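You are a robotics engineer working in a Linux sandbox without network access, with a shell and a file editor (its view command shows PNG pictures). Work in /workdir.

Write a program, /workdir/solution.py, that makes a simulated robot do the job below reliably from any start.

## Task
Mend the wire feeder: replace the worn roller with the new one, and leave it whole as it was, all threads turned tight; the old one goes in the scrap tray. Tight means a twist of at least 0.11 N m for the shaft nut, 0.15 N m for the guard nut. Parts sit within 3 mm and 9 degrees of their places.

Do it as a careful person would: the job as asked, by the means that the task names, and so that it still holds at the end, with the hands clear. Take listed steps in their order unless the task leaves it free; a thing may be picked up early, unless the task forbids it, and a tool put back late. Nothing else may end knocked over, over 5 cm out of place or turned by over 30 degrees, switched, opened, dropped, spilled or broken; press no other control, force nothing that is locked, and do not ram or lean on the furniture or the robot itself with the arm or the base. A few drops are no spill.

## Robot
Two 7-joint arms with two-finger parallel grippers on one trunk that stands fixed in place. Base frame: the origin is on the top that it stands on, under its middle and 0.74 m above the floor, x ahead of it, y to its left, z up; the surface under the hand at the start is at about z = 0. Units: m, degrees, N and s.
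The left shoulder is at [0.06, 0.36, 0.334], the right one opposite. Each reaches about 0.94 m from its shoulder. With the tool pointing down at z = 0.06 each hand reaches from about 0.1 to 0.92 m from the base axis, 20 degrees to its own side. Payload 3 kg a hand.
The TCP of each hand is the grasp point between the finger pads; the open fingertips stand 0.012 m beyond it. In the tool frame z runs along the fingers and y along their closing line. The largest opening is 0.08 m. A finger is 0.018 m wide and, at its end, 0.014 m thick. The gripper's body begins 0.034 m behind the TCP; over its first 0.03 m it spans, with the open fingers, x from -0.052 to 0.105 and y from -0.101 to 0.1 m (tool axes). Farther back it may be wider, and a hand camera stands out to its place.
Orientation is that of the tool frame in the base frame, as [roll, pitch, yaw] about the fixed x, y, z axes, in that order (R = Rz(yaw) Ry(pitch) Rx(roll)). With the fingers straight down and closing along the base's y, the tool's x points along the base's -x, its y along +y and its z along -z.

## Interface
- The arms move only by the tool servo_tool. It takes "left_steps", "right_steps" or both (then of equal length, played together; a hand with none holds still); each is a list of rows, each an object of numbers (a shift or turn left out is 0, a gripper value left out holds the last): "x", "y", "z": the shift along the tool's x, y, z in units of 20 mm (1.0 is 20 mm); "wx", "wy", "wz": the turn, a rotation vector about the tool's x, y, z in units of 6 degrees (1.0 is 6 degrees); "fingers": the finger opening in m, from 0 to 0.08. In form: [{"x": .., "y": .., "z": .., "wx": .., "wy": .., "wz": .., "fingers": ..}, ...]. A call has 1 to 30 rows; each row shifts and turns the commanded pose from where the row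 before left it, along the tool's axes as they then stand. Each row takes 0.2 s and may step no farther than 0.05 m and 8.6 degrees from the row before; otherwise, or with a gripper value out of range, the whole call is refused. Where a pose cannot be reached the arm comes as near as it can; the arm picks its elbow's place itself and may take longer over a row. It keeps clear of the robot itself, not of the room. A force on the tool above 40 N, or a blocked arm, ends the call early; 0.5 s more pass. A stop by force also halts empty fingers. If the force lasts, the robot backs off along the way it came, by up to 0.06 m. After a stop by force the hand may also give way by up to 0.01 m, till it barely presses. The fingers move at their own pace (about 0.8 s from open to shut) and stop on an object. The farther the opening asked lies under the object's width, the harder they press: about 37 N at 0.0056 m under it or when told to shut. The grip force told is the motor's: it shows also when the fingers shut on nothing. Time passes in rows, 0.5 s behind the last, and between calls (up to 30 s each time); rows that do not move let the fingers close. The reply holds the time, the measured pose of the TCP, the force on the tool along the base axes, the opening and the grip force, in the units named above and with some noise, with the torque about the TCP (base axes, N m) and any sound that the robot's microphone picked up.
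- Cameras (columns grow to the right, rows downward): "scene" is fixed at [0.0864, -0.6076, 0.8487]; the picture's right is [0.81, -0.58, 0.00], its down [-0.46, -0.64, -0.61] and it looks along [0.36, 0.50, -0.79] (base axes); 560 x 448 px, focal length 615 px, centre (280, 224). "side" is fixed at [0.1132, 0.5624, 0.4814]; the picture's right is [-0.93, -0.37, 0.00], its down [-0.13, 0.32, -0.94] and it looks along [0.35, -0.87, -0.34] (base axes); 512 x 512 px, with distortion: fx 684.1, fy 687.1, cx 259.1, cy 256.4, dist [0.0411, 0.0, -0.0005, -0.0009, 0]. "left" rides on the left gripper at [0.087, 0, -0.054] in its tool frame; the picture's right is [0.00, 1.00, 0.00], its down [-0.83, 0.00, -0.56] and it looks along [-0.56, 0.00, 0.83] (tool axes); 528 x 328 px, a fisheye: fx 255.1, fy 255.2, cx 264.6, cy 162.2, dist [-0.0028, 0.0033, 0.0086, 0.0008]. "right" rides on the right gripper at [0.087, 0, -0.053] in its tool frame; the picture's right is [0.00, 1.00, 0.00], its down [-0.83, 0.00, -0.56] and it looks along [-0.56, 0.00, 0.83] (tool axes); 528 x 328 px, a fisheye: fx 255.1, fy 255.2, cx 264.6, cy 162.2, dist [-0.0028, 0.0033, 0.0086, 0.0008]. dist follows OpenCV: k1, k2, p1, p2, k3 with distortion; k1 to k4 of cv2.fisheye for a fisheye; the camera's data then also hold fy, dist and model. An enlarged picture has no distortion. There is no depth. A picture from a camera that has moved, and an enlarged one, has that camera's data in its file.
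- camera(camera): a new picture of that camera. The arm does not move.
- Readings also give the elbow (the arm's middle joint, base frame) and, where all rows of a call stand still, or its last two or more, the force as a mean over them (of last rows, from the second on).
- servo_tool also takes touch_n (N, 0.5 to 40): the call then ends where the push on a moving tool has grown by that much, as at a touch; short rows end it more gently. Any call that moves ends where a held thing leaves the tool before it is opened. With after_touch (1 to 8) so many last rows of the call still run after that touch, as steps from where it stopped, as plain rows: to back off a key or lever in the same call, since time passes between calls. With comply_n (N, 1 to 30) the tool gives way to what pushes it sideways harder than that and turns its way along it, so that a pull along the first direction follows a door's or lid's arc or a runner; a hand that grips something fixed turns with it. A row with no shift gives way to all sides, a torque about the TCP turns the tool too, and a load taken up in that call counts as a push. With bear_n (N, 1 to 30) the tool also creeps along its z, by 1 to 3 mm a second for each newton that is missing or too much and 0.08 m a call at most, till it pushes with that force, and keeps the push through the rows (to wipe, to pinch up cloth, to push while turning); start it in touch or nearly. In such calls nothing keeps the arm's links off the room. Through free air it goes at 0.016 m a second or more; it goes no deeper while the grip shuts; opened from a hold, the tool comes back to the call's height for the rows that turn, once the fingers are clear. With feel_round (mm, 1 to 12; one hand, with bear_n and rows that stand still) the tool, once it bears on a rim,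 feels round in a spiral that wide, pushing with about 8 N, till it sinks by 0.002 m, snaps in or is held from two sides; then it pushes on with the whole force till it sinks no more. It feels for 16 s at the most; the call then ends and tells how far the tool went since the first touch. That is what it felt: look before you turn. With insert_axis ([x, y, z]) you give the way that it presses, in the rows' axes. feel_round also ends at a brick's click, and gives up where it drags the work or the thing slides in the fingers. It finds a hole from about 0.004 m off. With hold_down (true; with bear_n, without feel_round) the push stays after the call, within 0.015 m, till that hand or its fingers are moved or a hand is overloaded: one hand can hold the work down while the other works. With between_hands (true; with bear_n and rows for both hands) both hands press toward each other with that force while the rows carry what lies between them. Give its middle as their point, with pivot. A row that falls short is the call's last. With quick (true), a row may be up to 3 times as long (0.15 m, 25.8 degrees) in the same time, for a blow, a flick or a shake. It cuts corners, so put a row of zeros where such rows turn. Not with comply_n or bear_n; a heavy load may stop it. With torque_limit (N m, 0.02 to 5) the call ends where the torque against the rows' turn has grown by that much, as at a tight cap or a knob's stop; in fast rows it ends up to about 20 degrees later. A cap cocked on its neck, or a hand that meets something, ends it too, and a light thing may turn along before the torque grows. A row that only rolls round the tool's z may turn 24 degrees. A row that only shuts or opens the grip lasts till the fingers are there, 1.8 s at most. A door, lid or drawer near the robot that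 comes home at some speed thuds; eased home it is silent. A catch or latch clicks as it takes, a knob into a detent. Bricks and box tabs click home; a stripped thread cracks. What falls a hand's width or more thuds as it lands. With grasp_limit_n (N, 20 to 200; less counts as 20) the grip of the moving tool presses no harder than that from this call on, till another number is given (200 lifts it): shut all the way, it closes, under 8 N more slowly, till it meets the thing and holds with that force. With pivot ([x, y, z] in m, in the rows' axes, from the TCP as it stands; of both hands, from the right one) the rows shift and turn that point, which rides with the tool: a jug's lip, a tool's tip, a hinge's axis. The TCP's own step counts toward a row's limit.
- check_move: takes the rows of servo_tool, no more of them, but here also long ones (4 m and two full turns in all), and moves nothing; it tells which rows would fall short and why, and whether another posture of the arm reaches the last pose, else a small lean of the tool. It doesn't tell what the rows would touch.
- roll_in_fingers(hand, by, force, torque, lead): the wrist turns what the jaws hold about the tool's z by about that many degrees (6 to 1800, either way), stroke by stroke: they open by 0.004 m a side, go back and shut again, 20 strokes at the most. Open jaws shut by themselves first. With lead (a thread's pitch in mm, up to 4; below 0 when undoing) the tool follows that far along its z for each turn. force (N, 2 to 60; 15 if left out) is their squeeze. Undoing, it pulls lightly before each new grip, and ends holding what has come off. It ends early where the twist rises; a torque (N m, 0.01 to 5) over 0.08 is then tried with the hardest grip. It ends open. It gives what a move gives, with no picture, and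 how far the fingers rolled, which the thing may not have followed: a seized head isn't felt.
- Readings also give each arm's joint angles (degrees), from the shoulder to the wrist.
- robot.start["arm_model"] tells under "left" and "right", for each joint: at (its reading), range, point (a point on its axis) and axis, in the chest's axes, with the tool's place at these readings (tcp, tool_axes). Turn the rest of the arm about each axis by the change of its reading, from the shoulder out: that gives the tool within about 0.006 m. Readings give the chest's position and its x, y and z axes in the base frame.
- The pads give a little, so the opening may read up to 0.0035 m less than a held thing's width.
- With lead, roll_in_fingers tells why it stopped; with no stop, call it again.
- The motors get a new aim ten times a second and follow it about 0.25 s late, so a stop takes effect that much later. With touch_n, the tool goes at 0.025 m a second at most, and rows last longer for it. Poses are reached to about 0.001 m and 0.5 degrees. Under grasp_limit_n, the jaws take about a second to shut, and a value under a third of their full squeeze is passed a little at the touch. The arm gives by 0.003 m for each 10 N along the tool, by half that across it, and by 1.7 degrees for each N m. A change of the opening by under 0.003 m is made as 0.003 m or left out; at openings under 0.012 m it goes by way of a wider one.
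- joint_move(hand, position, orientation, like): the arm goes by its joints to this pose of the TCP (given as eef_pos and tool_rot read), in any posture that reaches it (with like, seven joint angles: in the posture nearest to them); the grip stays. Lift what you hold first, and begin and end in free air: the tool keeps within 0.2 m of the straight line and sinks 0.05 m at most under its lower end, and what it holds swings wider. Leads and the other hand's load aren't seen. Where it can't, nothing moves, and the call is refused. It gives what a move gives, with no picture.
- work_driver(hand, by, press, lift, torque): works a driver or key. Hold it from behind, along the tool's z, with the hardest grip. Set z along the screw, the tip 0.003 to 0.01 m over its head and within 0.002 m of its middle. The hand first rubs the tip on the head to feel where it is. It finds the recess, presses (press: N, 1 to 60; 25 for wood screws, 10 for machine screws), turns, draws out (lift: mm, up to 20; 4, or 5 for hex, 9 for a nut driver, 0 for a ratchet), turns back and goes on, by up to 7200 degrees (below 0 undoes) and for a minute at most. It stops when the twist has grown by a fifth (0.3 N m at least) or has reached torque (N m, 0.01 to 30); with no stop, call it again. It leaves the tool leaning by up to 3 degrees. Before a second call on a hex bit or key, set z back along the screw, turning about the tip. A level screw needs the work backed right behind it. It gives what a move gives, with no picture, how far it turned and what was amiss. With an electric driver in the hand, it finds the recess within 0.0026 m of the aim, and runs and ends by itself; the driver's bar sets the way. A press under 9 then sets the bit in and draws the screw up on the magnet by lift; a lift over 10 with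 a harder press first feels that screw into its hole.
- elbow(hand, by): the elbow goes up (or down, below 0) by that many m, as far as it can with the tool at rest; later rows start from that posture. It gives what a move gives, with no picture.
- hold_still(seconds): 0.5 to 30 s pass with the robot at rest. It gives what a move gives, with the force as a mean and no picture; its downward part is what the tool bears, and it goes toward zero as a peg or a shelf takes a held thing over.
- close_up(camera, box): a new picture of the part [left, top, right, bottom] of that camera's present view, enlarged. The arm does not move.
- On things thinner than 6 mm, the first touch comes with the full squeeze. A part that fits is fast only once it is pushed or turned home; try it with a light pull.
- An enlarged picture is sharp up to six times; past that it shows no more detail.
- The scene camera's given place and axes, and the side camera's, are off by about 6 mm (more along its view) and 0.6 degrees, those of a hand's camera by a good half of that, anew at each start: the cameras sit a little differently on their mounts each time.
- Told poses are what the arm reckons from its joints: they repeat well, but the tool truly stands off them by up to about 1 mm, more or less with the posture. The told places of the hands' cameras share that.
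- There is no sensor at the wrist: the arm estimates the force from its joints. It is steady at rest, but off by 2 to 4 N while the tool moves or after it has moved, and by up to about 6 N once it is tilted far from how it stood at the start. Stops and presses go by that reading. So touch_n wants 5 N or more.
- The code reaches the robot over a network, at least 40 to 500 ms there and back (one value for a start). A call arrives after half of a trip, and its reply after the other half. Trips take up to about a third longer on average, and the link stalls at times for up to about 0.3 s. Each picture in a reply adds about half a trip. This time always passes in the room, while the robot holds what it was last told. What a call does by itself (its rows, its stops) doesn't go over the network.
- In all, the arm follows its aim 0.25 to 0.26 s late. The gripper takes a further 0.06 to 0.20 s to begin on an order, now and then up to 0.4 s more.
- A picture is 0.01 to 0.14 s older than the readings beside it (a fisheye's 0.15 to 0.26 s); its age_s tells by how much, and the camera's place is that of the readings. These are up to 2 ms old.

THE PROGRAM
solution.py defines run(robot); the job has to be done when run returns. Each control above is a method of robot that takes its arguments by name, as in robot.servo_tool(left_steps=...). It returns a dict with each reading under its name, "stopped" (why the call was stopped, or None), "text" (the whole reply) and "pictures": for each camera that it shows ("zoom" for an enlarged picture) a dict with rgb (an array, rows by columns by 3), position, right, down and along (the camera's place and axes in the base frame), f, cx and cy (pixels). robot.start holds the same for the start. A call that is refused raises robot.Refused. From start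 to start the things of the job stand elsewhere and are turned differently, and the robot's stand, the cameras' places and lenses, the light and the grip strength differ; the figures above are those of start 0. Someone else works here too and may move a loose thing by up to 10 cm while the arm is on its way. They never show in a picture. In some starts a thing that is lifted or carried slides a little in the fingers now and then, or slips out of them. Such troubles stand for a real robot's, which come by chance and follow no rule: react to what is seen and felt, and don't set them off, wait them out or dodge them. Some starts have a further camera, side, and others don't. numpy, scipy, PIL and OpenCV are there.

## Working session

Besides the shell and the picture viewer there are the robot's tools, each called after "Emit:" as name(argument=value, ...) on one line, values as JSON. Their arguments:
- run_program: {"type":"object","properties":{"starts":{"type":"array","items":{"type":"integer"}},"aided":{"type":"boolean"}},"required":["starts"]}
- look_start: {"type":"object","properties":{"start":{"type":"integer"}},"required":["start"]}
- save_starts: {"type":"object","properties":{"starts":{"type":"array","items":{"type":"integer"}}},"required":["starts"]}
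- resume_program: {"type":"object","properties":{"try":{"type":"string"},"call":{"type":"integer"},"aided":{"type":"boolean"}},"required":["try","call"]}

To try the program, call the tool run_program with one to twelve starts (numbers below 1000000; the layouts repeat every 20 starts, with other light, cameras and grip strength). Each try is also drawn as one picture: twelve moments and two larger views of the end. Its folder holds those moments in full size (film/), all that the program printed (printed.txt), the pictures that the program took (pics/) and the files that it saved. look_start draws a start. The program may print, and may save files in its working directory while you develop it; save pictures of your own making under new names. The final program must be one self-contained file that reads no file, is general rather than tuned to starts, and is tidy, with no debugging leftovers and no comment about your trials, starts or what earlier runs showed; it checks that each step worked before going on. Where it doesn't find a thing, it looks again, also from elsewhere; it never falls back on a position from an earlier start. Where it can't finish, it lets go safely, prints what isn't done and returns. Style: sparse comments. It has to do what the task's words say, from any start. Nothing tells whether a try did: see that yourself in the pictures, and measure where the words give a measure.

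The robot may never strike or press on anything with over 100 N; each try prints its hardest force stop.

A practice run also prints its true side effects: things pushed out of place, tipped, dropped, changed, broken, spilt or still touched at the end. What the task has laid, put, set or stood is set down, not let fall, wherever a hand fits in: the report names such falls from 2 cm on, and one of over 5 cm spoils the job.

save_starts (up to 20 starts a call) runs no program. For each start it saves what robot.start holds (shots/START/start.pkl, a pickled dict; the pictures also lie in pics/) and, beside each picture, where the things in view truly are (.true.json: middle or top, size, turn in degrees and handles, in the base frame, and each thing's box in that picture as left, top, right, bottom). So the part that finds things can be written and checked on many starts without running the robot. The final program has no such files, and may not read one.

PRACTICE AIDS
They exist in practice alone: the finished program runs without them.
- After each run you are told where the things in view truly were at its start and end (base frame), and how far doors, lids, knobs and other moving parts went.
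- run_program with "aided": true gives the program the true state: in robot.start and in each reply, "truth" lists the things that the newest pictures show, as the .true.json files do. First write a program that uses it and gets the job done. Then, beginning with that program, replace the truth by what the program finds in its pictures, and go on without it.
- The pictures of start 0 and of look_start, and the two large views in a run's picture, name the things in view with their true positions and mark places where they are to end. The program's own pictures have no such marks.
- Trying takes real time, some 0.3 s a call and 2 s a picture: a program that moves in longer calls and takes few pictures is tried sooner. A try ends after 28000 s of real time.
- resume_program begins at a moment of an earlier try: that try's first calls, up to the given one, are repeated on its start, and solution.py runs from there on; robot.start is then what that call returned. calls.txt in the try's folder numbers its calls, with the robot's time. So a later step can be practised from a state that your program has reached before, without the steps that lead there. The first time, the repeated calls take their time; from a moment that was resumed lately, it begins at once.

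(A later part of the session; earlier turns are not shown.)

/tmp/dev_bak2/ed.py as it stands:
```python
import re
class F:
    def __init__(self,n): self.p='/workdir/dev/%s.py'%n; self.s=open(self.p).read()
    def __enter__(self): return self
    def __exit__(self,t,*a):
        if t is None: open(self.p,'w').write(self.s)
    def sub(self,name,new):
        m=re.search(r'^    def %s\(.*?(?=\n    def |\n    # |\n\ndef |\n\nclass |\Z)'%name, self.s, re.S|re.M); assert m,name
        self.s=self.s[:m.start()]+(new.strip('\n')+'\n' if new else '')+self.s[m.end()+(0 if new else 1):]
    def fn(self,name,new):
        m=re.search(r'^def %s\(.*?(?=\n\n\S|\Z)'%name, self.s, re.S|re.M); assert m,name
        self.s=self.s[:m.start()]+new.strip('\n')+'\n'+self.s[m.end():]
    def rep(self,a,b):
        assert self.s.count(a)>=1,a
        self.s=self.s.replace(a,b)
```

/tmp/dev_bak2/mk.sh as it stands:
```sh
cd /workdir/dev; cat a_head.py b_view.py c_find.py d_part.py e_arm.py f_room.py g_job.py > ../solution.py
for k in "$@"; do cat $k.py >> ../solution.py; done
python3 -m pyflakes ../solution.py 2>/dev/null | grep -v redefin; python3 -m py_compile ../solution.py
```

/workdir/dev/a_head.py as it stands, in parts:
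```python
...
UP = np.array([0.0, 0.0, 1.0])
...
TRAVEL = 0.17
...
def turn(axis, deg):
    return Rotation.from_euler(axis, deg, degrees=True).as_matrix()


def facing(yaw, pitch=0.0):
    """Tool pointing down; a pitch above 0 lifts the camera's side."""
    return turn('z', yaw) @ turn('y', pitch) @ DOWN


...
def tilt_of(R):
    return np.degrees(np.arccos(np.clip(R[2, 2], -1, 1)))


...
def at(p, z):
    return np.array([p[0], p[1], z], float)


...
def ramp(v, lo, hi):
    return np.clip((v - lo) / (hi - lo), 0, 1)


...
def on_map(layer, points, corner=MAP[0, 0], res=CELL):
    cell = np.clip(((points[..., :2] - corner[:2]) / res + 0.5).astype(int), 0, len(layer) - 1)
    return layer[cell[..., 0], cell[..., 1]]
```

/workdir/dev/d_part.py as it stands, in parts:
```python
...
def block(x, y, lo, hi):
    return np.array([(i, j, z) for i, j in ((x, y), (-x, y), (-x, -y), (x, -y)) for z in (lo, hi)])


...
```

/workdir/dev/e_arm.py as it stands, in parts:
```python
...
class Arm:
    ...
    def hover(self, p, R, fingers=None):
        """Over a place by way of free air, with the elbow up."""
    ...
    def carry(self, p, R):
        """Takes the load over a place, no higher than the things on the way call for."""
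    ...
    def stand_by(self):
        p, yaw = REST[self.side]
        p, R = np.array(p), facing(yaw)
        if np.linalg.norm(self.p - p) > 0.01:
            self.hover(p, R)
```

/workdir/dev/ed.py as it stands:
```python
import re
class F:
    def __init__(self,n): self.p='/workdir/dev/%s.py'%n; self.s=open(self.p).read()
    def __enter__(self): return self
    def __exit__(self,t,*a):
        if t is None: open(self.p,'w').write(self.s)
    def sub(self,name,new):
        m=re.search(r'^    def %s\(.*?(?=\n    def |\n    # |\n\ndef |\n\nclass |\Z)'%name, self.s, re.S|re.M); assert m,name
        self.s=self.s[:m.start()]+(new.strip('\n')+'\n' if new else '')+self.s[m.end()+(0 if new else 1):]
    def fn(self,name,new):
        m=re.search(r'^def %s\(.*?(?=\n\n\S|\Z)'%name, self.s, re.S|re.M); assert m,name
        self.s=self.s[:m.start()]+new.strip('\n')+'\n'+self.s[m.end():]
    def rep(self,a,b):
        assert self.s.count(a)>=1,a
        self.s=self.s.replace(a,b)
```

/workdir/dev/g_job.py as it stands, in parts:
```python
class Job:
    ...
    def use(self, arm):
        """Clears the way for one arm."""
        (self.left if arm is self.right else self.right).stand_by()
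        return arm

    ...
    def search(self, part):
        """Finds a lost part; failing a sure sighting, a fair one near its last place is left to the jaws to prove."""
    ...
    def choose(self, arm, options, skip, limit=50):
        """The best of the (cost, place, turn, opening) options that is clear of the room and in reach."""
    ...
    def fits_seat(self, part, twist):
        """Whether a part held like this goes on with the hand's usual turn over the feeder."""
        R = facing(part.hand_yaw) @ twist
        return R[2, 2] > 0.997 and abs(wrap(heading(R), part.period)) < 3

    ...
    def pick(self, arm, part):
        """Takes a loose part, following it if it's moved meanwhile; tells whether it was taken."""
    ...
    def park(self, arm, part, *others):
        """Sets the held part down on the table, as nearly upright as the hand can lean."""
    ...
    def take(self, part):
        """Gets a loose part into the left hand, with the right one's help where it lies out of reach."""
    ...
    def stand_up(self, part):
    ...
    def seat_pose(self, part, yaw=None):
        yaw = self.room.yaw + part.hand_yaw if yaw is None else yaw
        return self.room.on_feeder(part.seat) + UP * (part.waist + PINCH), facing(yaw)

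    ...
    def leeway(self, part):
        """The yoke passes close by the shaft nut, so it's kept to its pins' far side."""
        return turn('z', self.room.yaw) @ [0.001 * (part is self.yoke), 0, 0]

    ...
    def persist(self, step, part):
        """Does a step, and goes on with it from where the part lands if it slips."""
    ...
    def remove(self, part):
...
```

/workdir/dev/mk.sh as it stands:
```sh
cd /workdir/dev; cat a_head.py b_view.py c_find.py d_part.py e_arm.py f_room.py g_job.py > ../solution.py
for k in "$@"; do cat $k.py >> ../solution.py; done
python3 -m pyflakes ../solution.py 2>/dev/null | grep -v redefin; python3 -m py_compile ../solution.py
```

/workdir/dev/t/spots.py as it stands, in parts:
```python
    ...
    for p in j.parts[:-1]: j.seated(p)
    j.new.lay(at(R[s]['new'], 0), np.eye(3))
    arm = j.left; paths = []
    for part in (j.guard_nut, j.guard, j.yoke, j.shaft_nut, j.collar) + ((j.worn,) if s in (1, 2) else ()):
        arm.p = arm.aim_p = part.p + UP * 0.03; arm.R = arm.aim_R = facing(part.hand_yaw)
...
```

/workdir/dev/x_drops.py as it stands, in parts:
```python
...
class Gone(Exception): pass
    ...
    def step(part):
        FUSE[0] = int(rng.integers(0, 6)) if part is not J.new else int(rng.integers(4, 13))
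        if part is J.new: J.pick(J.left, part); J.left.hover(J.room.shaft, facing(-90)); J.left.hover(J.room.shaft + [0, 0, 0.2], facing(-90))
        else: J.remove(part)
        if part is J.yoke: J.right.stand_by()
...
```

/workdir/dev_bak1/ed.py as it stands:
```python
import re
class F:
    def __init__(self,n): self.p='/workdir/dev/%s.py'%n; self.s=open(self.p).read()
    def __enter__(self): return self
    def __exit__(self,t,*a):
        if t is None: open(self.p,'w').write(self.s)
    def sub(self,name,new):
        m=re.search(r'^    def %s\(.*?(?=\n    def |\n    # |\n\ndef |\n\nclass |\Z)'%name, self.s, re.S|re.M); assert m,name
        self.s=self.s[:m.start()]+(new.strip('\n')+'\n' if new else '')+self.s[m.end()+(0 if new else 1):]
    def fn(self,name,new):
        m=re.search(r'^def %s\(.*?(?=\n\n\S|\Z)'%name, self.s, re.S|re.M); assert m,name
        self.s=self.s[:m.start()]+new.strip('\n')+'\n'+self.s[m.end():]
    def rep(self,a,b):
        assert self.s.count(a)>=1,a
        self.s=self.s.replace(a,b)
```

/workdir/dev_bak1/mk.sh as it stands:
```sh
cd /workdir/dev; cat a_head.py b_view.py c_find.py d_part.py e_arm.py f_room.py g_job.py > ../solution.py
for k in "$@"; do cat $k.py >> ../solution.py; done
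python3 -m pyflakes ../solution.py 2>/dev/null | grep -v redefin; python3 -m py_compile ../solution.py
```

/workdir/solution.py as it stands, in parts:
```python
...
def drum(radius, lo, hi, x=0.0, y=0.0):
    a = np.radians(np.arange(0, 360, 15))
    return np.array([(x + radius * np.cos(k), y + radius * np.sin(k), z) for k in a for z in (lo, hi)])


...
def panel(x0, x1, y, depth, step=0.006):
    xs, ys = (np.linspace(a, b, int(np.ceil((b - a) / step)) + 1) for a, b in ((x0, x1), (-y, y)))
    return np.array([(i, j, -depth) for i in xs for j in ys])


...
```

```bash
cd /workdir; cat > /tmp/e1.py <<'E'
import sys; sys.path.insert(0,'/workdir/dev')
from ed import F
with F('a_head') as f:
    f.rep("the right one helps where it can't reach.", "the right one holds the yoke.")
with F('c_find') as f:
    f.rep("    return np.maximum(ramp(blue, 0.04, 0.12) * ramp(light, 0.42, 0.62), ramp(light, 1.4, 1.7))\n", "    return ramp(blue, 0.04, 0.12) * ramp(light, 0.42, 0.62)\n")
    f.rep("for solid in part.coloured]", "for solid in part.opaque]")
with F('d_part') as f:
    f.rep(", clear=(), coloured=None):", ", clear=()):")
    f.rep("self.opaque, self.solids, self.coloured = solids, [*solids, *clear], coloured or solids", "self.opaque, self.solids = solids, [*solids, *clear]")
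    f.rep("0.029,\n             (0.027, 0, 0.045), 0.069, 360, (0.015, 0.035), coloured=[block(0.015, 0.035, 0.031, 0.031)]),", "0.029, (0.027, 0, 0.045), 0.069, 180, (0.015, 0.035)),")
with F('f_room') as f:
    f.rep(" and x < 0.035 and not beyond", " and x < 0.01 and not beyond")
    f.rep("    def prisms(self, skip):", '''    def brink(self, a, b):
        """The last place well over the table on the way from a to b, at travelling height."""
        way = np.linspace(a, b, 40)
        return at(way[max(np.argmin([*(on_map(self.table, way) > 0.07), False]) - 1, 0)], TRAVEL)

    def prisms(self, skip):''')
with F('e_arm') as f:
    f.rep("""        p, R = np.array(p), facing(yaw)
""", """        p, R = np.array(p), facing(yaw)
        if self.load and self.p[2] < TRAVEL:
            self.carry(self.room.brink(self.p, p) - UP * 0.09, self.aim_R)
""")
    f.rep("""        part, z = self.load, self.aim_p[2]
""", """        if self.p[2] > 2 * TRAVEL:
            self.hover(self.room.brink(p, self.p), self.aim_R)
        part, z = self.load, self.aim_p[2]
""")
with F('g_job') as f:
    f.rep("elif tilt < 14 and", "elif part is not self.yoke and tilt < 14 and")
    f.rep("        R = facing(part.hand_yaw) @ twist\n", "        R = facing(-90) @ twist\n")
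    f.rep("abs(upright) / 30", "abs(upright) / (5 if part is self.yoke else 30)")
    f.rep("if tilt_of(part.R) < 5:", "if tilt_of(part.R) < 5 and part is not self.yoke:")
    f.rep("""        R = self.seat_pose(part)[1]
        goal = rest - R @ part.offset
        start = goal + UP * (part.tip - rest[2] + 0.008) + self.leeway(part)
        if not self.fits_seat(part, part.twist) or not arm.carry(start, R):
""", """        R = turn('z', self.room.yaw) @ part.twist.T if part is self.yoke else self.seat_pose(part)[1]
        goal = rest - R @ part.offset
        if not (self.choose(arm, [(0, goal, R, 0.078)], part) if part is self.yoke else self.fits_seat(part, part.twist)):
            return False
        start = goal + UP * (part.tip - rest[2] + 0.008) + self.leeway(part)
        if not arm.carry(start, R):
""")
    f.rep("""                self.stand_up(part)
                return step(part)""", """                if part is not self.yoke:
                    self.stand_up(part)
                return step(part)""")
    f.rep("""    def remove(self, part):
        arm = self.use(self.left)
""", """    def remove(self, part):
        arm = self.use(self.right if part is self.yoke else self.left)
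""")
    f.rep("""        elif arm.load:
            self.park(arm, part)

    def fetch""", """        elif part is self.yoke:
            arm.stand_by()
        elif arm.load:
            self.park(arm, part)

    def fetch""")
    f.sub('fetch', '''
    def fetch(self, part):
        """The right hand brings a part into the left one's reach, putting the yoke back meanwhile."""
        busy = self.right.load is self.yoke
        if busy:
            self.persist(self.fit, self.yoke)
        try:
            if self.pick(self.right, part):
                self.park(self.right, part, self.left)
        except Slipped:
            self.search(part)
        if busy:
            self.persist(self.remove, self.yoke)
''')
    f.rep("""        arm = self.use(self.left)
        for _ in range(8):
            self.stand_up(part)
            self.take(part)
""", """        for _ in range(8):
            arm = self.use(self.right if self.right.load is part else self.left)
            if part is not self.yoke:
                self.stand_up(part)
            self.take(part)
""")
    f.rep("self.park(arm, part)\n                continue", "self.park(arm, part, self.left)\n                continue")
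E
python3 /tmp/e1.py; bash dev/mk.sh z_dbg; grep -B7 -A5 "#318" runs/046_start297/log.txt | sed 's/  */ /g; s/\[ /[/g; s/ \]/]/g' | cut -c1-190; grep -h "passed its limit" -B1 runs/04[36]*/log.txt | sed 's/  */ /g; s/\[ /[/g; s/ \]/]/g' | cut -c1-130
```

```text
 532.0 close_on L shaft nut -> True | tcp [368.8 -129.6 93.6] F [-0.2 1.7 -1.3] w 0.0226 | est [367.8 -130.1 73.] 0 t0 held true [368 -130 85] y-102.0 t0
 535.1 roll 240 dz -0.4 [367.2 -129.3 93.2] F [-2.3 1.9 -0.9] Tz 0.07 w 0.0226 [22 33 35 120 -31 37 -144] true [368 -130 84] y17.0 t0
 540.7 close_on L shaft nut -> True | tcp [368.5 -129.6 93.3] F [0.6 0.4 -2.1] w 0.0226 | est [367.8 -130.1 73.] 0 t0 held true [368 -130 84] y18.0 t0
 543.7 roll 240 dz -0.7 [367.5 -129.6 92.6] F [-2.2 4.6 3.1] Tz 0.0 w 0.0226 [22 33 36 120 -31 37 -144] true [368 -130 83] y137.0 t0
 549.8 close_on L shaft nut -> True | tcp [368.5 -129.6 92.9] F [1.3 0.5 1.6] w 0.0226 | est [367.8 -130.1 73.] 0 t0 held true [368 -130 83] y137.0 t0
 552.9 roll 240 dz -0.5 [367.6 -129.3 92.4] F [-3.2 2.4 3.5] Tz 0.11 w 0.0226 [22 33 36 120 -32 37 -144] true [368 -130 83] y-103.0 t0
 559.2 close_on L shaft nut -> True | tcp [368.3 -129.9 92.] F [1.3 0.3 -2.3] w 0.0226 | est [367.8 -130.1 73.] 0 t0 held true [368 -130 83] y-103.0 t0
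 561.8 #318 servo_tool STOP stopped in row 10 (left hand): the force on the tool passed its limit at 40 N (the readings are from after the stop); the commanded pose is now the me
 561.8 roll 240 dz -0.3 [368.4 -129.7 91.7] F [1. 1.9 -1.1] Tz 0.2 w 0.0226 [35 29 22 120 -19 34 -73] true [368 -130 82] y157.0 t0
 566.8 close_on L shaft nut -> True | tcp [367.9 -129.8 92.7] F [1.9 -0.6 -1.3] w 0.023 | est [367.8 -130.1 73.] 0 t0 held true [368 -130 82] y157.0 t0
 586.4 twist_of L 0.0300 -> 0.4424 | tcp [368. -129.6 92.5] F [0.6 2.1 -1.7] w 0.023
 591.4 creep 0.1130 -> False | tcp [367.6 -129.9 112.9] F [0.5 3. -0.6] w 0.0
 594.6 creep 0.0980 -> True | tcp [368.2 -130.4 103.4] F [0.3 0.7 -1.] w 0.0
 750.1 close_on L shaft nut -> True | tcp [368.4 -129.7 92.2] F [-1.4 0.1 -0.6] w 0.0228 | est [368.2 -129.7 73.] -0 t0 held true 
 752.6 #390 servo_tool STOP stopped in row 9 (left hand): the force on the tool passed its limit at 40 N (the readings are from af
--
 973.2 close_on L guard nut -> True | tcp [368.2 -177.8 118.2] F [-0.6 1.4 1.] w 0.0237 | est [368.1 -177.7 99.] -0 t0 held true [
 976.2 #525 servo_tool STOP stopped in row 11 (left hand): the force on the tool passed its limit at 40 N (the readings are from a
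--
 795.9 carry [223.4 -178. 17.7] y0/p48 -> True | tcp [224.2 -177.3 49.7] F [-1.1 -0.5 -0.3] w 0.023
 798.6 #408 servo_tool STOP stopped in row 4 (left hand): the force on the tool passed its limit at 40 N (the readings are from af
 800.0 #409 servo_tool STOP stopped in row 3 (left hand): the force on the tool passed its limit at 40 N (the readings are from af
 801.7 #410 servo_tool STOP stopped in row 3 (left hand): the force on the tool passed its limit at 40 N (the readings are from af
--
 541.9 close_on L shaft nut -> True | tcp [367.9 -129.7 91.8] F [-1.1 -3.1 -1.8] w 0.0226 | est [368.3 -129.6 73.] 0 t0 held true 
 544.4 #315 servo_tool STOP stopped in row 10 (left hand): the force on the tool passed its limit at 40 N (the readings are from a
--
 625.0 close_on L shaft nut -> True | tcp [368.5 -130.3 92.5] F [-0.1 -3. 1.5] w 0.023 | est [368. -130.6 73.] -0 t0 held true [36
 627.7 #317 servo_tool STOP stopped in row 10 (left hand): the force on the tool passed its limit at 40 N (the readings are from a
--
 735.8 creep 0.0445 -> False | tcp [224. -170.2 44.1] F [-0.5 -2.2 2.9] w 0.0698
 738.4 #385 servo_tool STOP stopped in row 10 (left hand): the force on the tool passed its limit at 40 N (the readings are from a
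--
 559.2 close_on L shaft nut -> True | tcp [368.3 -129.9 92.] F [1.3 0.3 -2.3] w 0.0226 | est [367.8 -130.1 73.] 0 t0 held true [36
 561.8 #318 servo_tool STOP stopped in row 10 (left hand): the force on the tool passed its limit at 40 N (the readings are from a
```

```bash
cd /workdir; cat > /tmp/e1.py <<'E'
import sys; sys.path.insert(0,'/workdir/dev')
from ed import F
with F('d_part') as f:
    f.rep("    drum(0.05, -0.12, -0.16), drum(0.057, -0.2, -0.26)])", "    *(drum(0.055 + 0.012 * (depth > 0.15), -depth, -depth - 0.012) for depth in np.arange(0.1, 0.26, 0.024))])")
    f.rep("panel(-0.036, 0.036, 0.102, 0.1, 0.025)", "panel(-0.036, 0.036, 0.102, 0.078, 0.012), panel(-0.036, 0.036, 0.102, 0.1, 0.012)")
with F('f_room') as f:
    f.rep("""            length = max(length, part.width / 2 + 0.012) if part.plan else length
""", "")
E
python3 /tmp/e1.py; bash dev/mk.sh z_dbg y_drop; grep -n "^PALM" -A6 solution.py; sed -i 's/(j.guard_nut, j.guard, j.yoke, j.shaft_nut, j.collar)/(j.guard_nut, j.guard, j.shaft_nut, j.collar)/; s/np.eye(3))$/np.eye(3)); j.yoke.state = "held"/' dev/t/spots.py
```

```text
538:PALM = np.concatenate([
539-    panel(-0.024, 0.024, 0.102, 0.034), panel(-0.031, 0.031, 0.102, 0.04, 0.009), panel(-0.035, 0.035, 0.102, 0.058, 0.011),
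540-    panel(-0.036, 0.036, 0.102, 0.078, 0.012), panel(-0.036, 0.036, 0.102, 0.1, 0.012),
541-    panel(-0.055, 0, 0.021, 0.045), panel(0.073, 0.108, 0.019, 0.051), panel(-0.055, 0.11, 0.021, 0.066, 0.011),
542-    *(drum(0.055 + 0.012 * (depth > 0.15), -depth, -depth - 0.012) for depth in np.arange(0.1, 0.26, 0.024))])
543-
544-
```

Emit:
run_program(starts=[300,301,302,303,309,311,312,313,315,316,318,319], aided=true)

```text
start 300: the program ran to its end; ended at 1469 s after 763 calls; force stops 0; side effects: none; picture: runs/047_start300/film.png
truly, at the start (base frame, m): new roller middle [0.288, -0.252, 0.008], turned 86.0 degrees; shaft collar middle [0.368, -0.13, 0.069], turned -90.0 degrees; pressure yoke middle [0.395, -0.13, 0.06], turned -90.0 degrees; roller guard middle [0.368, -0.13, 0.106], turned -90.0 degrees; shaft nut middle [0.368, -0.13, 0.082], turned -90.0 degrees; guard nut middle [0.368, -0.178, 0.109], turned -90.0 degrees; worn roller middle [0.368, -0.13, 0.057], turned -90.0 degrees; scrap top [0.377, -0.346, 0.004], turned -15.0 degrees; spool nut middle [0.38, 0.0, 0.098], turned -90.0 degrees; scrap tray middle [0.377, -0.346, 0.015], turned -15.0 degrees; wire spool middle [0.38, 0.0, 0.068], turned -90.0 degrees; feeder leaflet middle [0.623, -0.209, 0.133], turned -88.0 degrees
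truly, at the end (base frame, m): new roller middle [0.368, -0.13, 0.057], turned -179.0 degrees; shaft collar middle [0.369, -0.13, 0.069], turned 121.0 degrees; pressure yoke middle [0.395, -0.13, 0.06], turned -90.0 degrees; roller guard middle [0.368, -0.13, 0.106], turned -90.0 degrees; shaft nut middle [0.368, -0.13, 0.082], turned 162.0 degrees; guard nut middle [0.368, -0.178, 0.108], turned -138.0 degrees; worn roller middle [0.378, -0.346, 0.012], turned -76.0 degrees; scrap top [0.377, -0.346, 0.004], turned -15.0 degrees; spoon leaf middle [0.395, 0.332, 0.034], turned -90.0 degrees; spoon leaf middle [0.325, 0.332, 0.034], turned -90.0 degrees; petal holder middle [0.475, 0.355, 0.019], turned -90.0 degrees; stem sleeve middle [0.265, 0.37, 0.028], turned 90.0 degrees; stem sleeve middle [0.265, 0.315, 0.028], turned 90.0 degrees; stem parts board middle [0.375, 0.315, 0.011], turned -90.0 degrees; centre disc middle [0.475, 0.27, 0.014], turned 90.0 degrees; stem sleeve middle [0.265, 0.26, 0.028], turned 90.0 degrees
inj slip guard z81; found guard [-205    5    0] t0; inj slip yoke z90; found yoke [27  0 45] t0; inj slip yoke z71; found yoke [27  0 45] t0; inj slip yoke z102; found yoke [120 -34  32] t85; found collar [-182 -139    0] t0; found yoke [119 -71   0] t55; found yoke [-142  114    0] t57; The feeder is mended.

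start 301: the program ran to its end; ended at 1169 s after 611 calls; force stops 0; side effects: none; picture: runs/047_start301/film.png
truly, at the start (base frame, m): new roller middle [0.208, -0.195, 0.008], turned -112.0 degrees; shaft collar middle [0.318, -0.23, 0.069], turned -90.0 degrees; pressure yoke middle [0.345, -0.23, 0.06], turned -90.0 degrees; roller guard middle [0.318, -0.23, 0.106], turned -90.0 degrees; shaft nut middle [0.318, -0.23, 0.082], turned -90.0 degrees; guard nut middle [0.318, -0.278, 0.109], turned -90.0 degrees; worn roller middle [0.318, -0.23, 0.057], turned -90.0 degrees; scrap top [0.273, -0.419, 0.004], turned -93.0 degrees; feeder leaflet middle [0.58, -0.18, 0.133], turned -94.0 degrees; spool nut middle [0.33, -0.1, 0.098], turned -90.0 degrees; wire spool middle [0.33, -0.1, 0.068], turned -90.0 degrees; scrap tray middle [0.273, -0.419, 0.015], turned -93.0 degrees; centre disc middle [0.425, 0.17, 0.014], turned 90.0 degrees
truly, at the end (base frame, m): new roller middle [0.318, -0.23, 0.057], turned -92.0 degrees; shaft collar middle [0.318, -0.23, 0.069], turned -100.0 degrees; pressure yoke middle [0.345, -0.23, 0.06], turned -90.0 degrees; roller guard middle [0.318, -0.23, 0.106], turned 90.0 degrees; shaft nut middle [0.318, -0.23, 0.082], turned -99.0 degrees; guard nut middle [0.318, -0.278, 0.108], turned -162.0 degrees; worn roller middle [0.271, -0.419, 0.012], turned 133.0 degrees; scrap top [0.273, -0.419, 0.004], turned -93.0 degrees; flower leaflet middle [0.589, 0.395, 0.133], turned -90.0 degrees; spoon leaf middle [0.345, 0.232, 0.034], turned -90.0 degrees; spoon petal middle [0.323, 0.54, 0.049], turned 0.0 degrees; flower stand middle [0.31, 0.395, 0.095], turned -90.0 degrees; petal holder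 middle [0.425, 0.255, 0.019], turned -90.0 degrees; scrap tray middle [0.273, -0.419, 0.015], turned -93.0 degrees; spoon leaf middle [0.275, 0.232, 0.034], turned -90.0 degrees; stem sleeve middle [0.215, 0.27, 0.028], turned 90.0 degrees
inj slip guard nut z58; found guard nut [-141  131    0] t0; inj slip yoke z92; found yoke [17  2 65] t20; inj slip yoke z37; found yoke [ 104 -120    1] t58; inj slip worn roller z119; found worn roller [ 0  0 49] t0; found worn roller [ -46 -188    4] t0; The feeder is mended.

start 302: the program ran to its end; ended at 1313 s after 722 calls; force stops 0; side effects: none; picture: runs/047_start302/film.png
truly, at the start (base frame, m): new roller middle [0.257, -0.205, 0.008], turned -129.0 degrees; shaft collar middle [0.368, -0.23, 0.069], turned -90.0 degrees; pressure yoke middle [0.395, -0.23, 0.06], turned -90.0 degrees; roller guard middle [0.368, -0.23, 0.106], turned -90.0 degrees; shaft nut middle [0.368, -0.23, 0.082], turned -90.0 degrees; guard nut middle [0.368, -0.278, 0.109], turned -90.0 degrees; worn roller middle [0.368, -0.23, 0.057], turned -90.0 degrees; scrap top [0.247, -0.44, 0.004], turned 167.0 degrees; feeder leaflet middle [0.603, -0.194, 0.133], turned -91.0 degrees; spool nut middle [0.38, -0.1, 0.098], turned -90.0 degrees; scrap tray middle [0.247, -0.44, 0.015], turned 167.0 degrees; wire spool middle [0.38, -0.1, 0.068], turned -90.0 degrees; centre disc middle [0.475, 0.17, 0.014], turned 90.0 degrees
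truly, at the end (base frame, m): new roller middle [0.368, -0.23, 0.057], turned -179.0 degrees; shaft collar middle [0.368, -0.231, 0.069], turned -88.0 degrees; pressure yoke middle [0.395, -0.23, 0.06], turned -90.0 degrees; roller guard middle [0.368, -0.23, 0.106], turned -90.0 degrees; shaft nut middle [0.368, -0.23, 0.082], turned -3.0 degrees; guard nut middle [0.368, -0.278, 0.108], turned -95.0 degrees; worn roller middle [0.264, -0.46, 0.012], turned -169.0 degrees; scrap top [0.247, -0.44, 0.004], turned 167.0 degrees; flower stand middle [0.36, 0.395, 0.095], turned -90.0 degrees; flower leaflet middle [0.639, 0.395, 0.133], turned -90.0 degrees; spoon leaf middle [0.395, 0.232, 0.034], turned -90.0 degrees; scrap tray middle [0.247, -0.44, 0.015], turned 167.0 degrees; spoon leaf middle [0.325, 0.232, 0.034], turned -90.0 degrees; petal holder middle [0.475, 0.255, 0.019], turned -90.0 degrees; stem parts board middle [0.375, 0.215, 0.011], turned -90.0 degrees
inj slip guard nut z33; found guard nut [-110   21   15] t5; inj slip worn roller z81; found worn roller [ 0  0 49] t0; inj slip worn roller z87; found worn roller [-263    1    0] t0; inj slip worn roller z151; found worn roller [-129 -109    0] t0; found worn roller [-104 -229    4] t0; found guard [-108  271    0] t0; The feeder is mended.

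start 303: the program ran to its end; ended at 1326 s after 707 calls; force stops 0; side effects: none; picture: runs/047_start303/film.png
truly, at the start (base frame, m): new roller middle [0.383, -0.279, 0.008], turned -130.0 degrees; shaft collar middle [0.368, -0.13, 0.069], turned -90.0 degrees; pressure yoke middle [0.395, -0.13, 0.06], turned -90.0 degrees; roller guard middle [0.368, -0.13, 0.106], turned -90.0 degrees; shaft nut middle [0.368, -0.13, 0.082], turned -90.0 degrees; guard nut middle [0.368, -0.178, 0.109], turned -90.0 degrees; worn roller middle [0.368, -0.13, 0.057], turned -90.0 degrees; scrap top [0.235, -0.213, 0.004], turned 22.0 degrees; feeder leaflet middle [0.628, -0.114, 0.133], turned -91.0 degrees; spool nut middle [0.38, 0.0, 0.098], turned -90.0 degrees; wire spool middle [0.38, 0.0, 0.068], turned -90.0 degrees; centre disc middle [0.475, 0.27, 0.014], turned 90.0 degrees
truly, at the end (base frame, m): new roller middle [0.368, -0.13, 0.057], turned -89.0 degrees; shaft collar middle [0.369, -0.13, 0.069], turned 32.0 degrees; pressure yoke middle [0.395, -0.13, 0.06], turned -90.0 degrees; roller guard middle [0.368, -0.13, 0.106], turned -91.0 degrees; shaft nut middle [0.368, -0.13, 0.082], turned 43.0 degrees; guard nut middle [0.368, -0.178, 0.108], turned -142.0 degrees; worn roller middle [0.236, -0.213, 0.012], turned -112.0 degrees; scrap top [0.235, -0.213, 0.004], turned 22.0 degrees; spoon leaf middle [0.395, 0.332, 0.034], turned -90.0 degrees; spoon leaf middle [0.325, 0.332, 0.034], turned -90.0 degrees; petal holder middle [0.475, 0.355, 0.019], turned -90.0 degrees; stem sleeve middle [0.265, 0.37, 0.028], turned 90.0 degrees; stem sleeve middle [0.265, 0.315, 0.028], turned 90.0 degrees; stem parts board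 middle [0.375, 0.315, 0.011], turned -90.0 degrees; centre disc middle [0.475, 0.27, 0.014], turned 90.0 degrees; stem sleeve middle [0.265, 0.26, 0.028], turned 90.0 degrees
inj slip shaft nut z31; found shaft nut [-197   -7    0] t0; inj slip worn roller z83; found worn roller [ 0  0 49] t0; inj slip collar z78; found collar [-67 187   0] t0; found collar [-71 128   0] t0; found collar [-71 128   0] t0; inj slip shaft nut z94; found shaft nut [ 0  0 78] t0; The feeder is mended.

start 309: the program ran to its end; ended at 1180 s after 690 calls; force stops 1, the hardest at 40 N; side effects: none; picture: runs/047_start309/film.png
truly, at the start (base frame, m): new roller middle [0.299, -0.373, 0.008], turned -8.0 degrees; shaft collar middle [0.368, -0.18, 0.069], turned -90.0 degrees; pressure yoke middle [0.395, -0.18, 0.06], turned -90.0 degrees; roller guard middle [0.368, -0.18, 0.106], turned -90.0 degrees; shaft nut middle [0.368, -0.18, 0.082], turned -90.0 degrees; guard nut middle [0.368, -0.228, 0.109], turned -90.0 degrees; worn roller middle [0.368, -0.18, 0.057], turned -90.0 degrees; scrap top [0.482, -0.386, 0.004], turned -58.0 degrees; feeder leaflet middle [0.611, -0.084, 0.133], turned -88.0 degrees; spool nut middle [0.38, -0.05, 0.098], turned -90.0 degrees; wire spool middle [0.38, -0.05, 0.068], turned -90.0 degrees; scrap tray middle [0.482, -0.386, 0.015], turned -58.0 degrees
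truly, at the end (base frame, m): new roller middle [0.368, -0.18, 0.057], turned -2.0 degrees; shaft collar middle [0.367, -0.18, 0.069], turned -92.0 degrees; pressure yoke middle [0.395, -0.179, 0.06], turned -90.0 degrees; roller guard middle [0.368, -0.18, 0.106], turned -90.0 degrees; shaft nut middle [0.368, -0.18, 0.082], turned 60.0 degrees; guard nut middle [0.368, -0.228, 0.108], turned 117.0 degrees; worn roller middle [0.483, -0.384, 0.012], turned -90.0 degrees; scrap top [0.482, -0.386, 0.004], turned -58.0 degrees; spoon leaf middle [0.395, 0.282, 0.034], turned -90.0 degrees; spoon leaf middle [0.325, 0.282, 0.034], turned -90.0 degrees; petal holder middle [0.475, 0.305, 0.019], turned -90.0 degrees; flower stand middle [0.36, 0.445, 0.095], turned -90.0 degrees; stem sleeve middle [0.265, 0.32, 0.028], turned 90.0 degrees; flower leaflet middle [0.639, 0.445, 0.133], turned -90.0 degrees; stem sleeve middle [0.265, 0.265, 0.028], turned 90.0 degrees; stem parts board middle [0.375, 0.265, 0.011], turned -90.0 degrees
inj slip collar z90; found collar [ 0  0 65] t0; found worn roller [ 114 -202    4] t0; inj slip shaft nut z59; found shaft nut [-85  38   0] t0; inj slip guard nut z118; found guard nut [-217  -43    0] t0; The feeder is mended.

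start 311: the program ran to its end; ended at 423 s after 222 calls; force stops 0; side effects: wf guard nut on the floor; picture: runs/047_start311/film.png
truly, at the start (base frame, m): new roller middle [0.212, -0.236, 0.008], turned -175.0 degrees; shaft collar middle [0.318, -0.18, 0.069], turned -90.0 degrees; pressure yoke middle [0.345, -0.18, 0.06], turned -90.0 degrees; roller guard middle [0.318, -0.18, 0.106], turned -90.0 degrees; shaft nut middle [0.318, -0.18, 0.082], turned -90.0 degrees; guard nut middle [0.318, -0.228, 0.109], turned -90.0 degrees; worn roller middle [0.318, -0.18, 0.057], turned -90.0 degrees; scrap top [0.278, -0.36, 0.004], turned 91.0 degrees; feeder leaflet middle [0.548, -0.065, 0.133], turned -84.0 degrees; spool nut middle [0.33, -0.05, 0.098], turned -90.0 degrees; wire spool middle [0.33, -0.05, 0.068], turned -90.0 degrees; scrap tray middle [0.278, -0.36, 0.015], turned 91.0 degrees
truly, at the end (base frame, m): new roller middle [0.212, -0.236, 0.008], turned -175.0 degrees; shaft collar middle [0.318, -0.18, 0.069], turned -90.0 degrees; pressure yoke middle [0.345, -0.18, 0.06], turned -90.0 degrees; roller guard middle [0.318, -0.18, 0.106], turned -90.0 degrees; shaft nut middle [0.318, -0.18, 0.082], turned -90.0 degrees; guard nut middle [-1.213, 0.021, -0.727], turned 176.0 degrees; worn roller middle [0.318, -0.18, 0.057], turned -90.0 degrees; scrap top [0.278, -0.36, 0.004], turned 91.0 degrees; flower leaflet middle [0.591, 0.445, 0.133], turned -90.0 degrees; spoon leaf middle [0.345, 0.282, 0.034], turned -90.0 degrees; petal holder middle [0.425, 0.305, 0.019], turned -90.0 degrees; spoon leaf middle [0.275, 0.282, 0.034], turned -90.0 degrees; flower stand middle [0.31, 0.445, 0.095], turned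 -90.0 degrees; centre disc middle [0.425, 0.22, 0.014], turned 90.0 degrees; stem parts board middle [0.325, 0.265, 0.011], turned -90.0 degrees; spoon petal middle [0.413, 0.59, 0.049], turned 0.0 degrees
inj slip guard nut z150; Stopped: the guard nut was not found. Not done: fit the new roller, fit the collar, fit the shaft nut, fit the yoke, fit the guard, fit the guard nut, put the worn roller in the tray.

start 312: the program ran to its end; ended at 1367 s after 712 calls; force stops 1, the hardest at 40 N; side effects: none; picture: runs/047_start312/film.png
truly, at the start (base frame, m): new roller middle [0.435, -0.098, 0.008], turned -123.0 degrees; shaft collar middle [0.318, -0.13, 0.069], turned -90.0 degrees; pressure yoke middle [0.345, -0.13, 0.06], turned -90.0 degrees; roller guard middle [0.318, -0.13, 0.106], turned -90.0 degrees; shaft nut middle [0.318, -0.13, 0.082], turned -90.0 degrees; guard nut middle [0.318, -0.178, 0.109], turned -90.0 degrees; worn roller middle [0.318, -0.13, 0.057], turned -90.0 degrees; scrap top [0.35, -0.344, 0.004], turned -93.0 degrees; feeder leaflet middle [0.588, -0.113, 0.133], turned -89.0 degrees; scrap tray middle [0.35, -0.344, 0.015], turned -93.0 degrees; spool nut middle [0.33, 0.0, 0.098], turned -90.0 degrees; wire spool middle [0.33, 0.0, 0.068], turned -90.0 degrees
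truly, at the end (base frame, m): new roller middle [0.318, -0.13, 0.057], turned 92.0 degrees; shaft collar middle [0.318, -0.131, 0.069], turned -142.0 degrees; pressure yoke middle [0.345, -0.13, 0.06], turned -90.0 degrees; roller guard middle [0.318, -0.13, 0.106], turned -90.0 degrees; shaft nut middle [0.318, -0.13, 0.082], turned -90.0 degrees; guard nut middle [0.318, -0.178, 0.108], turned 136.0 degrees; worn roller middle [0.35, -0.345, 0.012], turned 133.0 degrees; scrap top [0.35, -0.344, 0.004], turned -93.0 degrees; spoon leaf middle [0.345, 0.332, 0.034], turned -90.0 degrees; petal holder middle [0.425, 0.355, 0.019], turned -90.0 degrees; flower leaflet middle [0.589, 0.495, 0.133], turned -90.0 degrees; spoon leaf middle [0.275, 0.332, 0.034], turned -90.0 degrees; centre disc middle [0.425, 0.27, 0.014], turned 90.0 degrees; stem parts board middle [0.325, 0.315, 0.011], turned -90.0 degrees; stem sleeve middle [0.215, 0.37, 0.028], turned 90.0 degrees; stem sleeve middle [0.215, 0.315, 0.028], turned 90.0 degrees
slip new roller z52; found new roller [115  46   0] t0; slip new roller z73; found new roller [-17 231   0] t0; inj slip new roller z99; found new roller [-141   78    0] t0; inj slip collar z71; found collar [-111  -28    0] t0; slip collar z73; found collar [ 0  0 65] t0; found shaft nut [-159   54    0] t0; The feeder is mended.

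start 313: the program ran to its end; ended at 1182 s after 672 calls; force stops 0; side effects: none; picture: runs/047_start313/film.png
truly, at the start (base frame, m): new roller middle [0.305, -0.339, 0.008], turned -82.0 degrees; shaft collar middle [0.368, -0.13, 0.069], turned -90.0 degrees; pressure yoke middle [0.395, -0.13, 0.06], turned -90.0 degrees; roller guard middle [0.368, -0.13, 0.106], turned -90.0 degrees; shaft nut middle [0.368, -0.13, 0.082], turned -90.0 degrees; guard nut middle [0.368, -0.178, 0.109], turned -90.0 degrees; worn roller middle [0.368, -0.13, 0.057], turned -90.0 degrees; scrap top [0.414, -0.301, 0.004], turned -79.0 degrees; feeder leaflet middle [0.641, -0.115, 0.133], turned -88.0 degrees; spool nut middle [0.38, 0.0, 0.098], turned -90.0 degrees; wire spool middle [0.38, 0.0, 0.068], turned -90.0 degrees; scrap tray middle [0.414, -0.301, 0.015], turned -79.0 degrees
truly, at the end (base frame, m): new roller middle [0.368, -0.13, 0.057], turned -90.0 degrees; shaft collar middle [0.368, -0.129, 0.069], turned -89.0 degrees; pressure yoke middle [0.395, -0.13, 0.06], turned -91.0 degrees; roller guard middle [0.368, -0.13, 0.106], turned -90.0 degrees; shaft nut middle [0.368, -0.13, 0.082], turned 36.0 degrees; guard nut middle [0.368, -0.178, 0.108], turned 97.0 degrees; worn roller middle [0.412, -0.302, 0.012], turned 146.0 degrees; scrap top [0.414, -0.301, 0.004], turned -79.0 degrees; spoon leaf middle [0.395, 0.332, 0.034], turned -90.0 degrees; petal holder middle [0.475, 0.355, 0.019], turned -90.0 degrees; stem parts board middle [0.375, 0.315, 0.011], turned -90.0 degrees; centre disc middle [0.475, 0.27, 0.014], turned 90.0 degrees; flower leaflet middle [0.639, 0.495, 0.133], turned -90.0 degrees
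inj slip worn roller z88; found worn roller [ 0  0 49] t0; inj slip new roller z32; found new roller [ -67 -185    0] t0; inj slip new roller z48; found new roller [ -70 -141    0] t0; inj slip new roller z64; found new roller [-78 -48   0] t0; The feeder is mended.

start 315: the program ran to its end; ended at 1149 s after 605 calls; force stops 1, the hardest at 40 N; side effects: none; picture: runs/047_start315/film.png
truly, at the start (base frame, m): new roller middle [0.202, -0.248, 0.008], turned 86.0 degrees; shaft collar middle [0.368, -0.13, 0.069], turned -90.0 degrees; pressure yoke middle [0.395, -0.13, 0.06], turned -90.0 degrees; roller guard middle [0.368, -0.13, 0.106], turned -90.0 degrees; shaft nut middle [0.368, -0.13, 0.082], turned -90.0 degrees; guard nut middle [0.368, -0.178, 0.109], turned -90.0 degrees; worn roller middle [0.368, -0.13, 0.057], turned -90.0 degrees; scrap top [0.317, -0.278, 0.004], turned -123.0 degrees; feeder leaflet middle [0.605, -0.031, 0.133], turned -87.0 degrees; spool nut middle [0.38, 0.0, 0.098], turned -90.0 degrees; wire spool middle [0.38, 0.0, 0.068], turned -90.0 degrees; scrap tray middle [0.317, -0.278, 0.015], turned -123.0 degrees
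truly, at the end (base frame, m): new roller middle [0.368, -0.13, 0.057], turned -89.0 degrees; shaft collar middle [0.368, -0.13, 0.069], turned -90.0 degrees; pressure yoke middle [0.395, -0.13, 0.06], turned -90.0 degrees; roller guard middle [0.369, -0.13, 0.106], turned -90.0 degrees; shaft nut middle [0.368, -0.13, 0.082], turned 28.0 degrees; guard nut middle [0.368, -0.178, 0.108], turned -139.0 degrees; worn roller middle [0.316, -0.279, 0.012], turned -169.0 degrees; scrap top [0.317, -0.278, 0.004], turned -123.0 degrees; spoon leaf middle [0.395, 0.332, 0.034], turned -90.0 degrees; spoon leaf middle [0.325, 0.332, 0.034], turned -90.0 degrees; petal holder middle [0.475, 0.355, 0.019], turned -90.0 degrees; stem sleeve middle [0.265, 0.37, 0.028], turned 90.0 degrees; stem sleeve middle [0.265, 0.315, 0.028], turned 90.0 degrees; stem parts board middle [0.375, 0.315, 0.011], turned -90.0 degrees; centre disc middle [0.475, 0.27, 0.014], turned 90.0 degrees; stem sleeve middle [0.265, 0.26, 0.028], turned 90.0 degrees
inj slip new roller z73; found new roller [-60 206   0] t0; inj slip collar z95; found collar [ 0  0 65] t0; The feeder is mended.

start 316: the program ran to its end; ended at 1063 s after 615 calls; force stops 0; side effects: none; picture: runs/047_start316/film.png
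truly, at the start (base frame, m): new roller middle [0.464, -0.16, 0.008], turned -20.0 degrees; shaft collar middle [0.368, -0.13, 0.069], turned -90.0 degrees; pressure yoke middle [0.395, -0.13, 0.06], turned -90.0 degrees; roller guard middle [0.368, -0.13, 0.106], turned -90.0 degrees; shaft nut middle [0.368, -0.13, 0.082], turned -90.0 degrees; guard nut middle [0.368, -0.178, 0.109], turned -90.0 degrees; worn roller middle [0.368, -0.13, 0.057], turned -90.0 degrees; scrap top [0.42, -0.306, 0.004], turned -93.0 degrees; spool nut middle [0.38, 0.0, 0.098], turned -90.0 degrees; scrap tray middle [0.42, -0.306, 0.015], turned -93.0 degrees; wire spool middle [0.38, 0.0, 0.068], turned -90.0 degrees; feeder leaflet middle [0.614, -0.049, 0.133], turned -94.0 degrees; centre disc middle [0.475, 0.27, 0.014], turned 90.0 degrees
truly, at the end (base frame, m): new roller middle [0.368, -0.13, 0.057], turned -91.0 degrees; shaft collar middle [0.368, -0.131, 0.069], turned -89.0 degrees; pressure yoke middle [0.395, -0.13, 0.06], turned -90.0 degrees; roller guard middle [0.368, -0.13, 0.106], turned -90.0 degrees; shaft nut middle [0.368, -0.13, 0.082], turned 33.0 degrees; guard nut middle [0.368, -0.178, 0.108], turned -133.0 degrees; worn roller middle [0.419, -0.307, 0.012], turned 148.0 degrees; scrap top [0.42, -0.306, 0.004], turned -92.0 degrees; spoon leaf middle [0.395, 0.332, 0.034], turned -90.0 degrees; spoon leaf middle [0.325, 0.332, 0.034], turned -90.0 degrees; petal holder middle [0.475, 0.355, 0.019], turned -90.0 degrees; stem sleeve middle [0.265, 0.37, 0.028], turned 90.0 degrees; stem sleeve middle [0.265, 0.315, 0.028], turned 90.0 degrees; stem parts board middle [0.375, 0.315, 0.011], turned -90.0 degrees; centre disc middle [0.475,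 0.27, 0.014], turned 90.0 degrees; flower stand middle [0.36, 0.495, 0.095], turned -90.0 degrees
inj slip guard z118; found guard [ 0  0 95] t0; inj slip new roller z53; found new roller [ 95 -29   0] t0; inj slip collar z95; found collar [ 0  0 65] t0; The feeder is mended.

start 318: the program ran to its end; ended at 787 s after 471 calls; force stops 1, the hardest at 40 N; side effects: none; picture: runs/047_start318/film.png
truly, at the start (base frame, m): new roller middle [0.266, -0.383, 0.008], turned -179.0 degrees; shaft collar middle [0.368, -0.13, 0.069], turned -90.0 degrees; pressure yoke middle [0.395, -0.13, 0.06], turned -90.0 degrees; roller guard middle [0.368, -0.13, 0.106], turned -90.0 degrees; shaft nut middle [0.368, -0.13, 0.082], turned -90.0 degrees; guard nut middle [0.368, -0.178, 0.109], turned -90.0 degrees; worn roller middle [0.368, -0.13, 0.057], turned -90.0 degrees; scrap top [0.248, -0.228, 0.004], turned -90.0 degrees; spool nut middle [0.38, 0.0, 0.098], turned -90.0 degrees; wire spool middle [0.38, 0.0, 0.068], turned -90.0 degrees; feeder leaflet middle [0.591, -0.202, 0.133], turned -89.0 degrees; centre disc middle [0.475, 0.27, 0.014], turned 90.0 degrees; scrap tray middle [0.248, -0.228, 0.015], turned -90.0 degrees
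truly, at the end (base frame, m): new roller middle [0.368, -0.13, 0.057], turned -179.0 degrees; shaft collar middle [0.369, -0.13, 0.069], turned -57.0 degrees; pressure yoke middle [0.476, -0.119, 0.015], turned -86.0 degrees; roller guard middle [0.226, -0.019, 0.011], turned -90.0 degrees; shaft nut middle [0.368, -0.13, 0.082], turned -120.0 degrees; guard nut middle [0.227, -0.121, 0.01], turned -102.0 degrees; worn roller middle [0.246, -0.23, 0.012], turned -167.0 degrees; scrap top [0.248, -0.228, 0.004], turned -90.0 degrees; spoon leaf middle [0.395, 0.332, 0.034], turned -90.0 degrees; spoon leaf middle [0.325, 0.332, 0.034], turned -90.0 degrees; petal holder middle [0.475, 0.355, 0.019], turned -90.0 degrees; stem sleeve middle [0.265, 0.37, 0.028], turned 90.0 degrees; stem sleeve middle [0.265, 0.315, 0.028], turned 90.0 degrees; stem parts board middle [0.375, 0.315, 0.011], turned -90.0 degrees; centre disc middle [0.475, 0.27, 0.014], turned 90.0 degrees; stem sleeve middle [0.265, 0.26, 0.028], turned 90.0 degrees
inj slip yoke z112; found yoke [92 10 13] t87; inj slip collar z31; found collar [-164   -4    0] t0; Stopped: the yoke is out of reach. Not done: fit the yoke, fit the guard, fit the guard nut.

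start 319: the program ran to its end; ended at 1653 s after 839 calls; force stops 0; side effects: none; picture: runs/047_start319/film.png
truly, at the start (base frame, m): new roller middle [0.275, -0.358, 0.008], turned 116.0 degrees; shaft collar middle [0.368, -0.13, 0.069], turned -90.0 degrees; pressure yoke middle [0.395, -0.13, 0.06], turned -90.0 degrees; roller guard middle [0.368, -0.13, 0.106], turned -90.0 degrees; shaft nut middle [0.368, -0.13, 0.082], turned -90.0 degrees; guard nut middle [0.368, -0.178, 0.109], turned -90.0 degrees; worn roller middle [0.368, -0.13, 0.057], turned -90.0 degrees; scrap top [0.378, -0.349, 0.004], turned 79.0 degrees; feeder leaflet middle [0.557, -0.098, 0.133], turned -92.0 degrees; spool nut middle [0.38, 0.0, 0.098], turned -90.0 degrees; scrap tray middle [0.378, -0.349, 0.015], turned 79.0 degrees; wire spool middle [0.38, 0.0, 0.068], turned -90.0 degrees
truly, at the end (base frame, m): new roller middle [0.368, -0.13, 0.057], turned -1.0 degrees; shaft collar middle [0.369, -0.13, 0.069], turned -89.0 degrees; pressure yoke middle [0.395, -0.13, 0.06], turned -90.0 degrees; roller guard middle [0.368, -0.13, 0.106], turned -90.0 degrees; shaft nut middle [0.368, -0.13, 0.082], turned 23.0 degrees; guard nut middle [0.368, -0.178, 0.108], turned 7.0 degrees; worn roller middle [0.378, -0.349, 0.012], turned -55.0 degrees; scrap top [0.378, -0.349, 0.004], turned 79.0 degrees; spoon leaf middle [0.395, 0.332, 0.034], turned -90.0 degrees; spoon leaf middle [0.325, 0.332, 0.034], turned -90.0 degrees; petal holder middle [0.475, 0.355, 0.019], turned -90.0 degrees; stem sleeve middle [0.265, 0.37, 0.028], turned 90.0 degrees; stem sleeve middle [0.265, 0.315, 0.028], turned 90.0 degrees; stem parts board middle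 [0.375, 0.315, 0.011], turned -90.0 degrees; centre disc middle [0.475, 0.27, 0.014], turned 90.0 degrees; stem sleeve middle [0.265, 0.26, 0.028], turned 90.0 degrees
inj slip yoke z68; found yoke [27  0 45] t0; found new roller [-116  288    0] t0; slip shaft nut z65; found shaft nut [-119  -40    0] t0; inj slip guard z58; found guard [-118   64   11] t9; inj slip guard z39; found guard [-151   70    0] t0; slip guard nut z70; found guard nut [-115  -21    0] t0; inj slip guard nut z112; found guard nut [-43 -45  44] t4; The feeder is mended.
```

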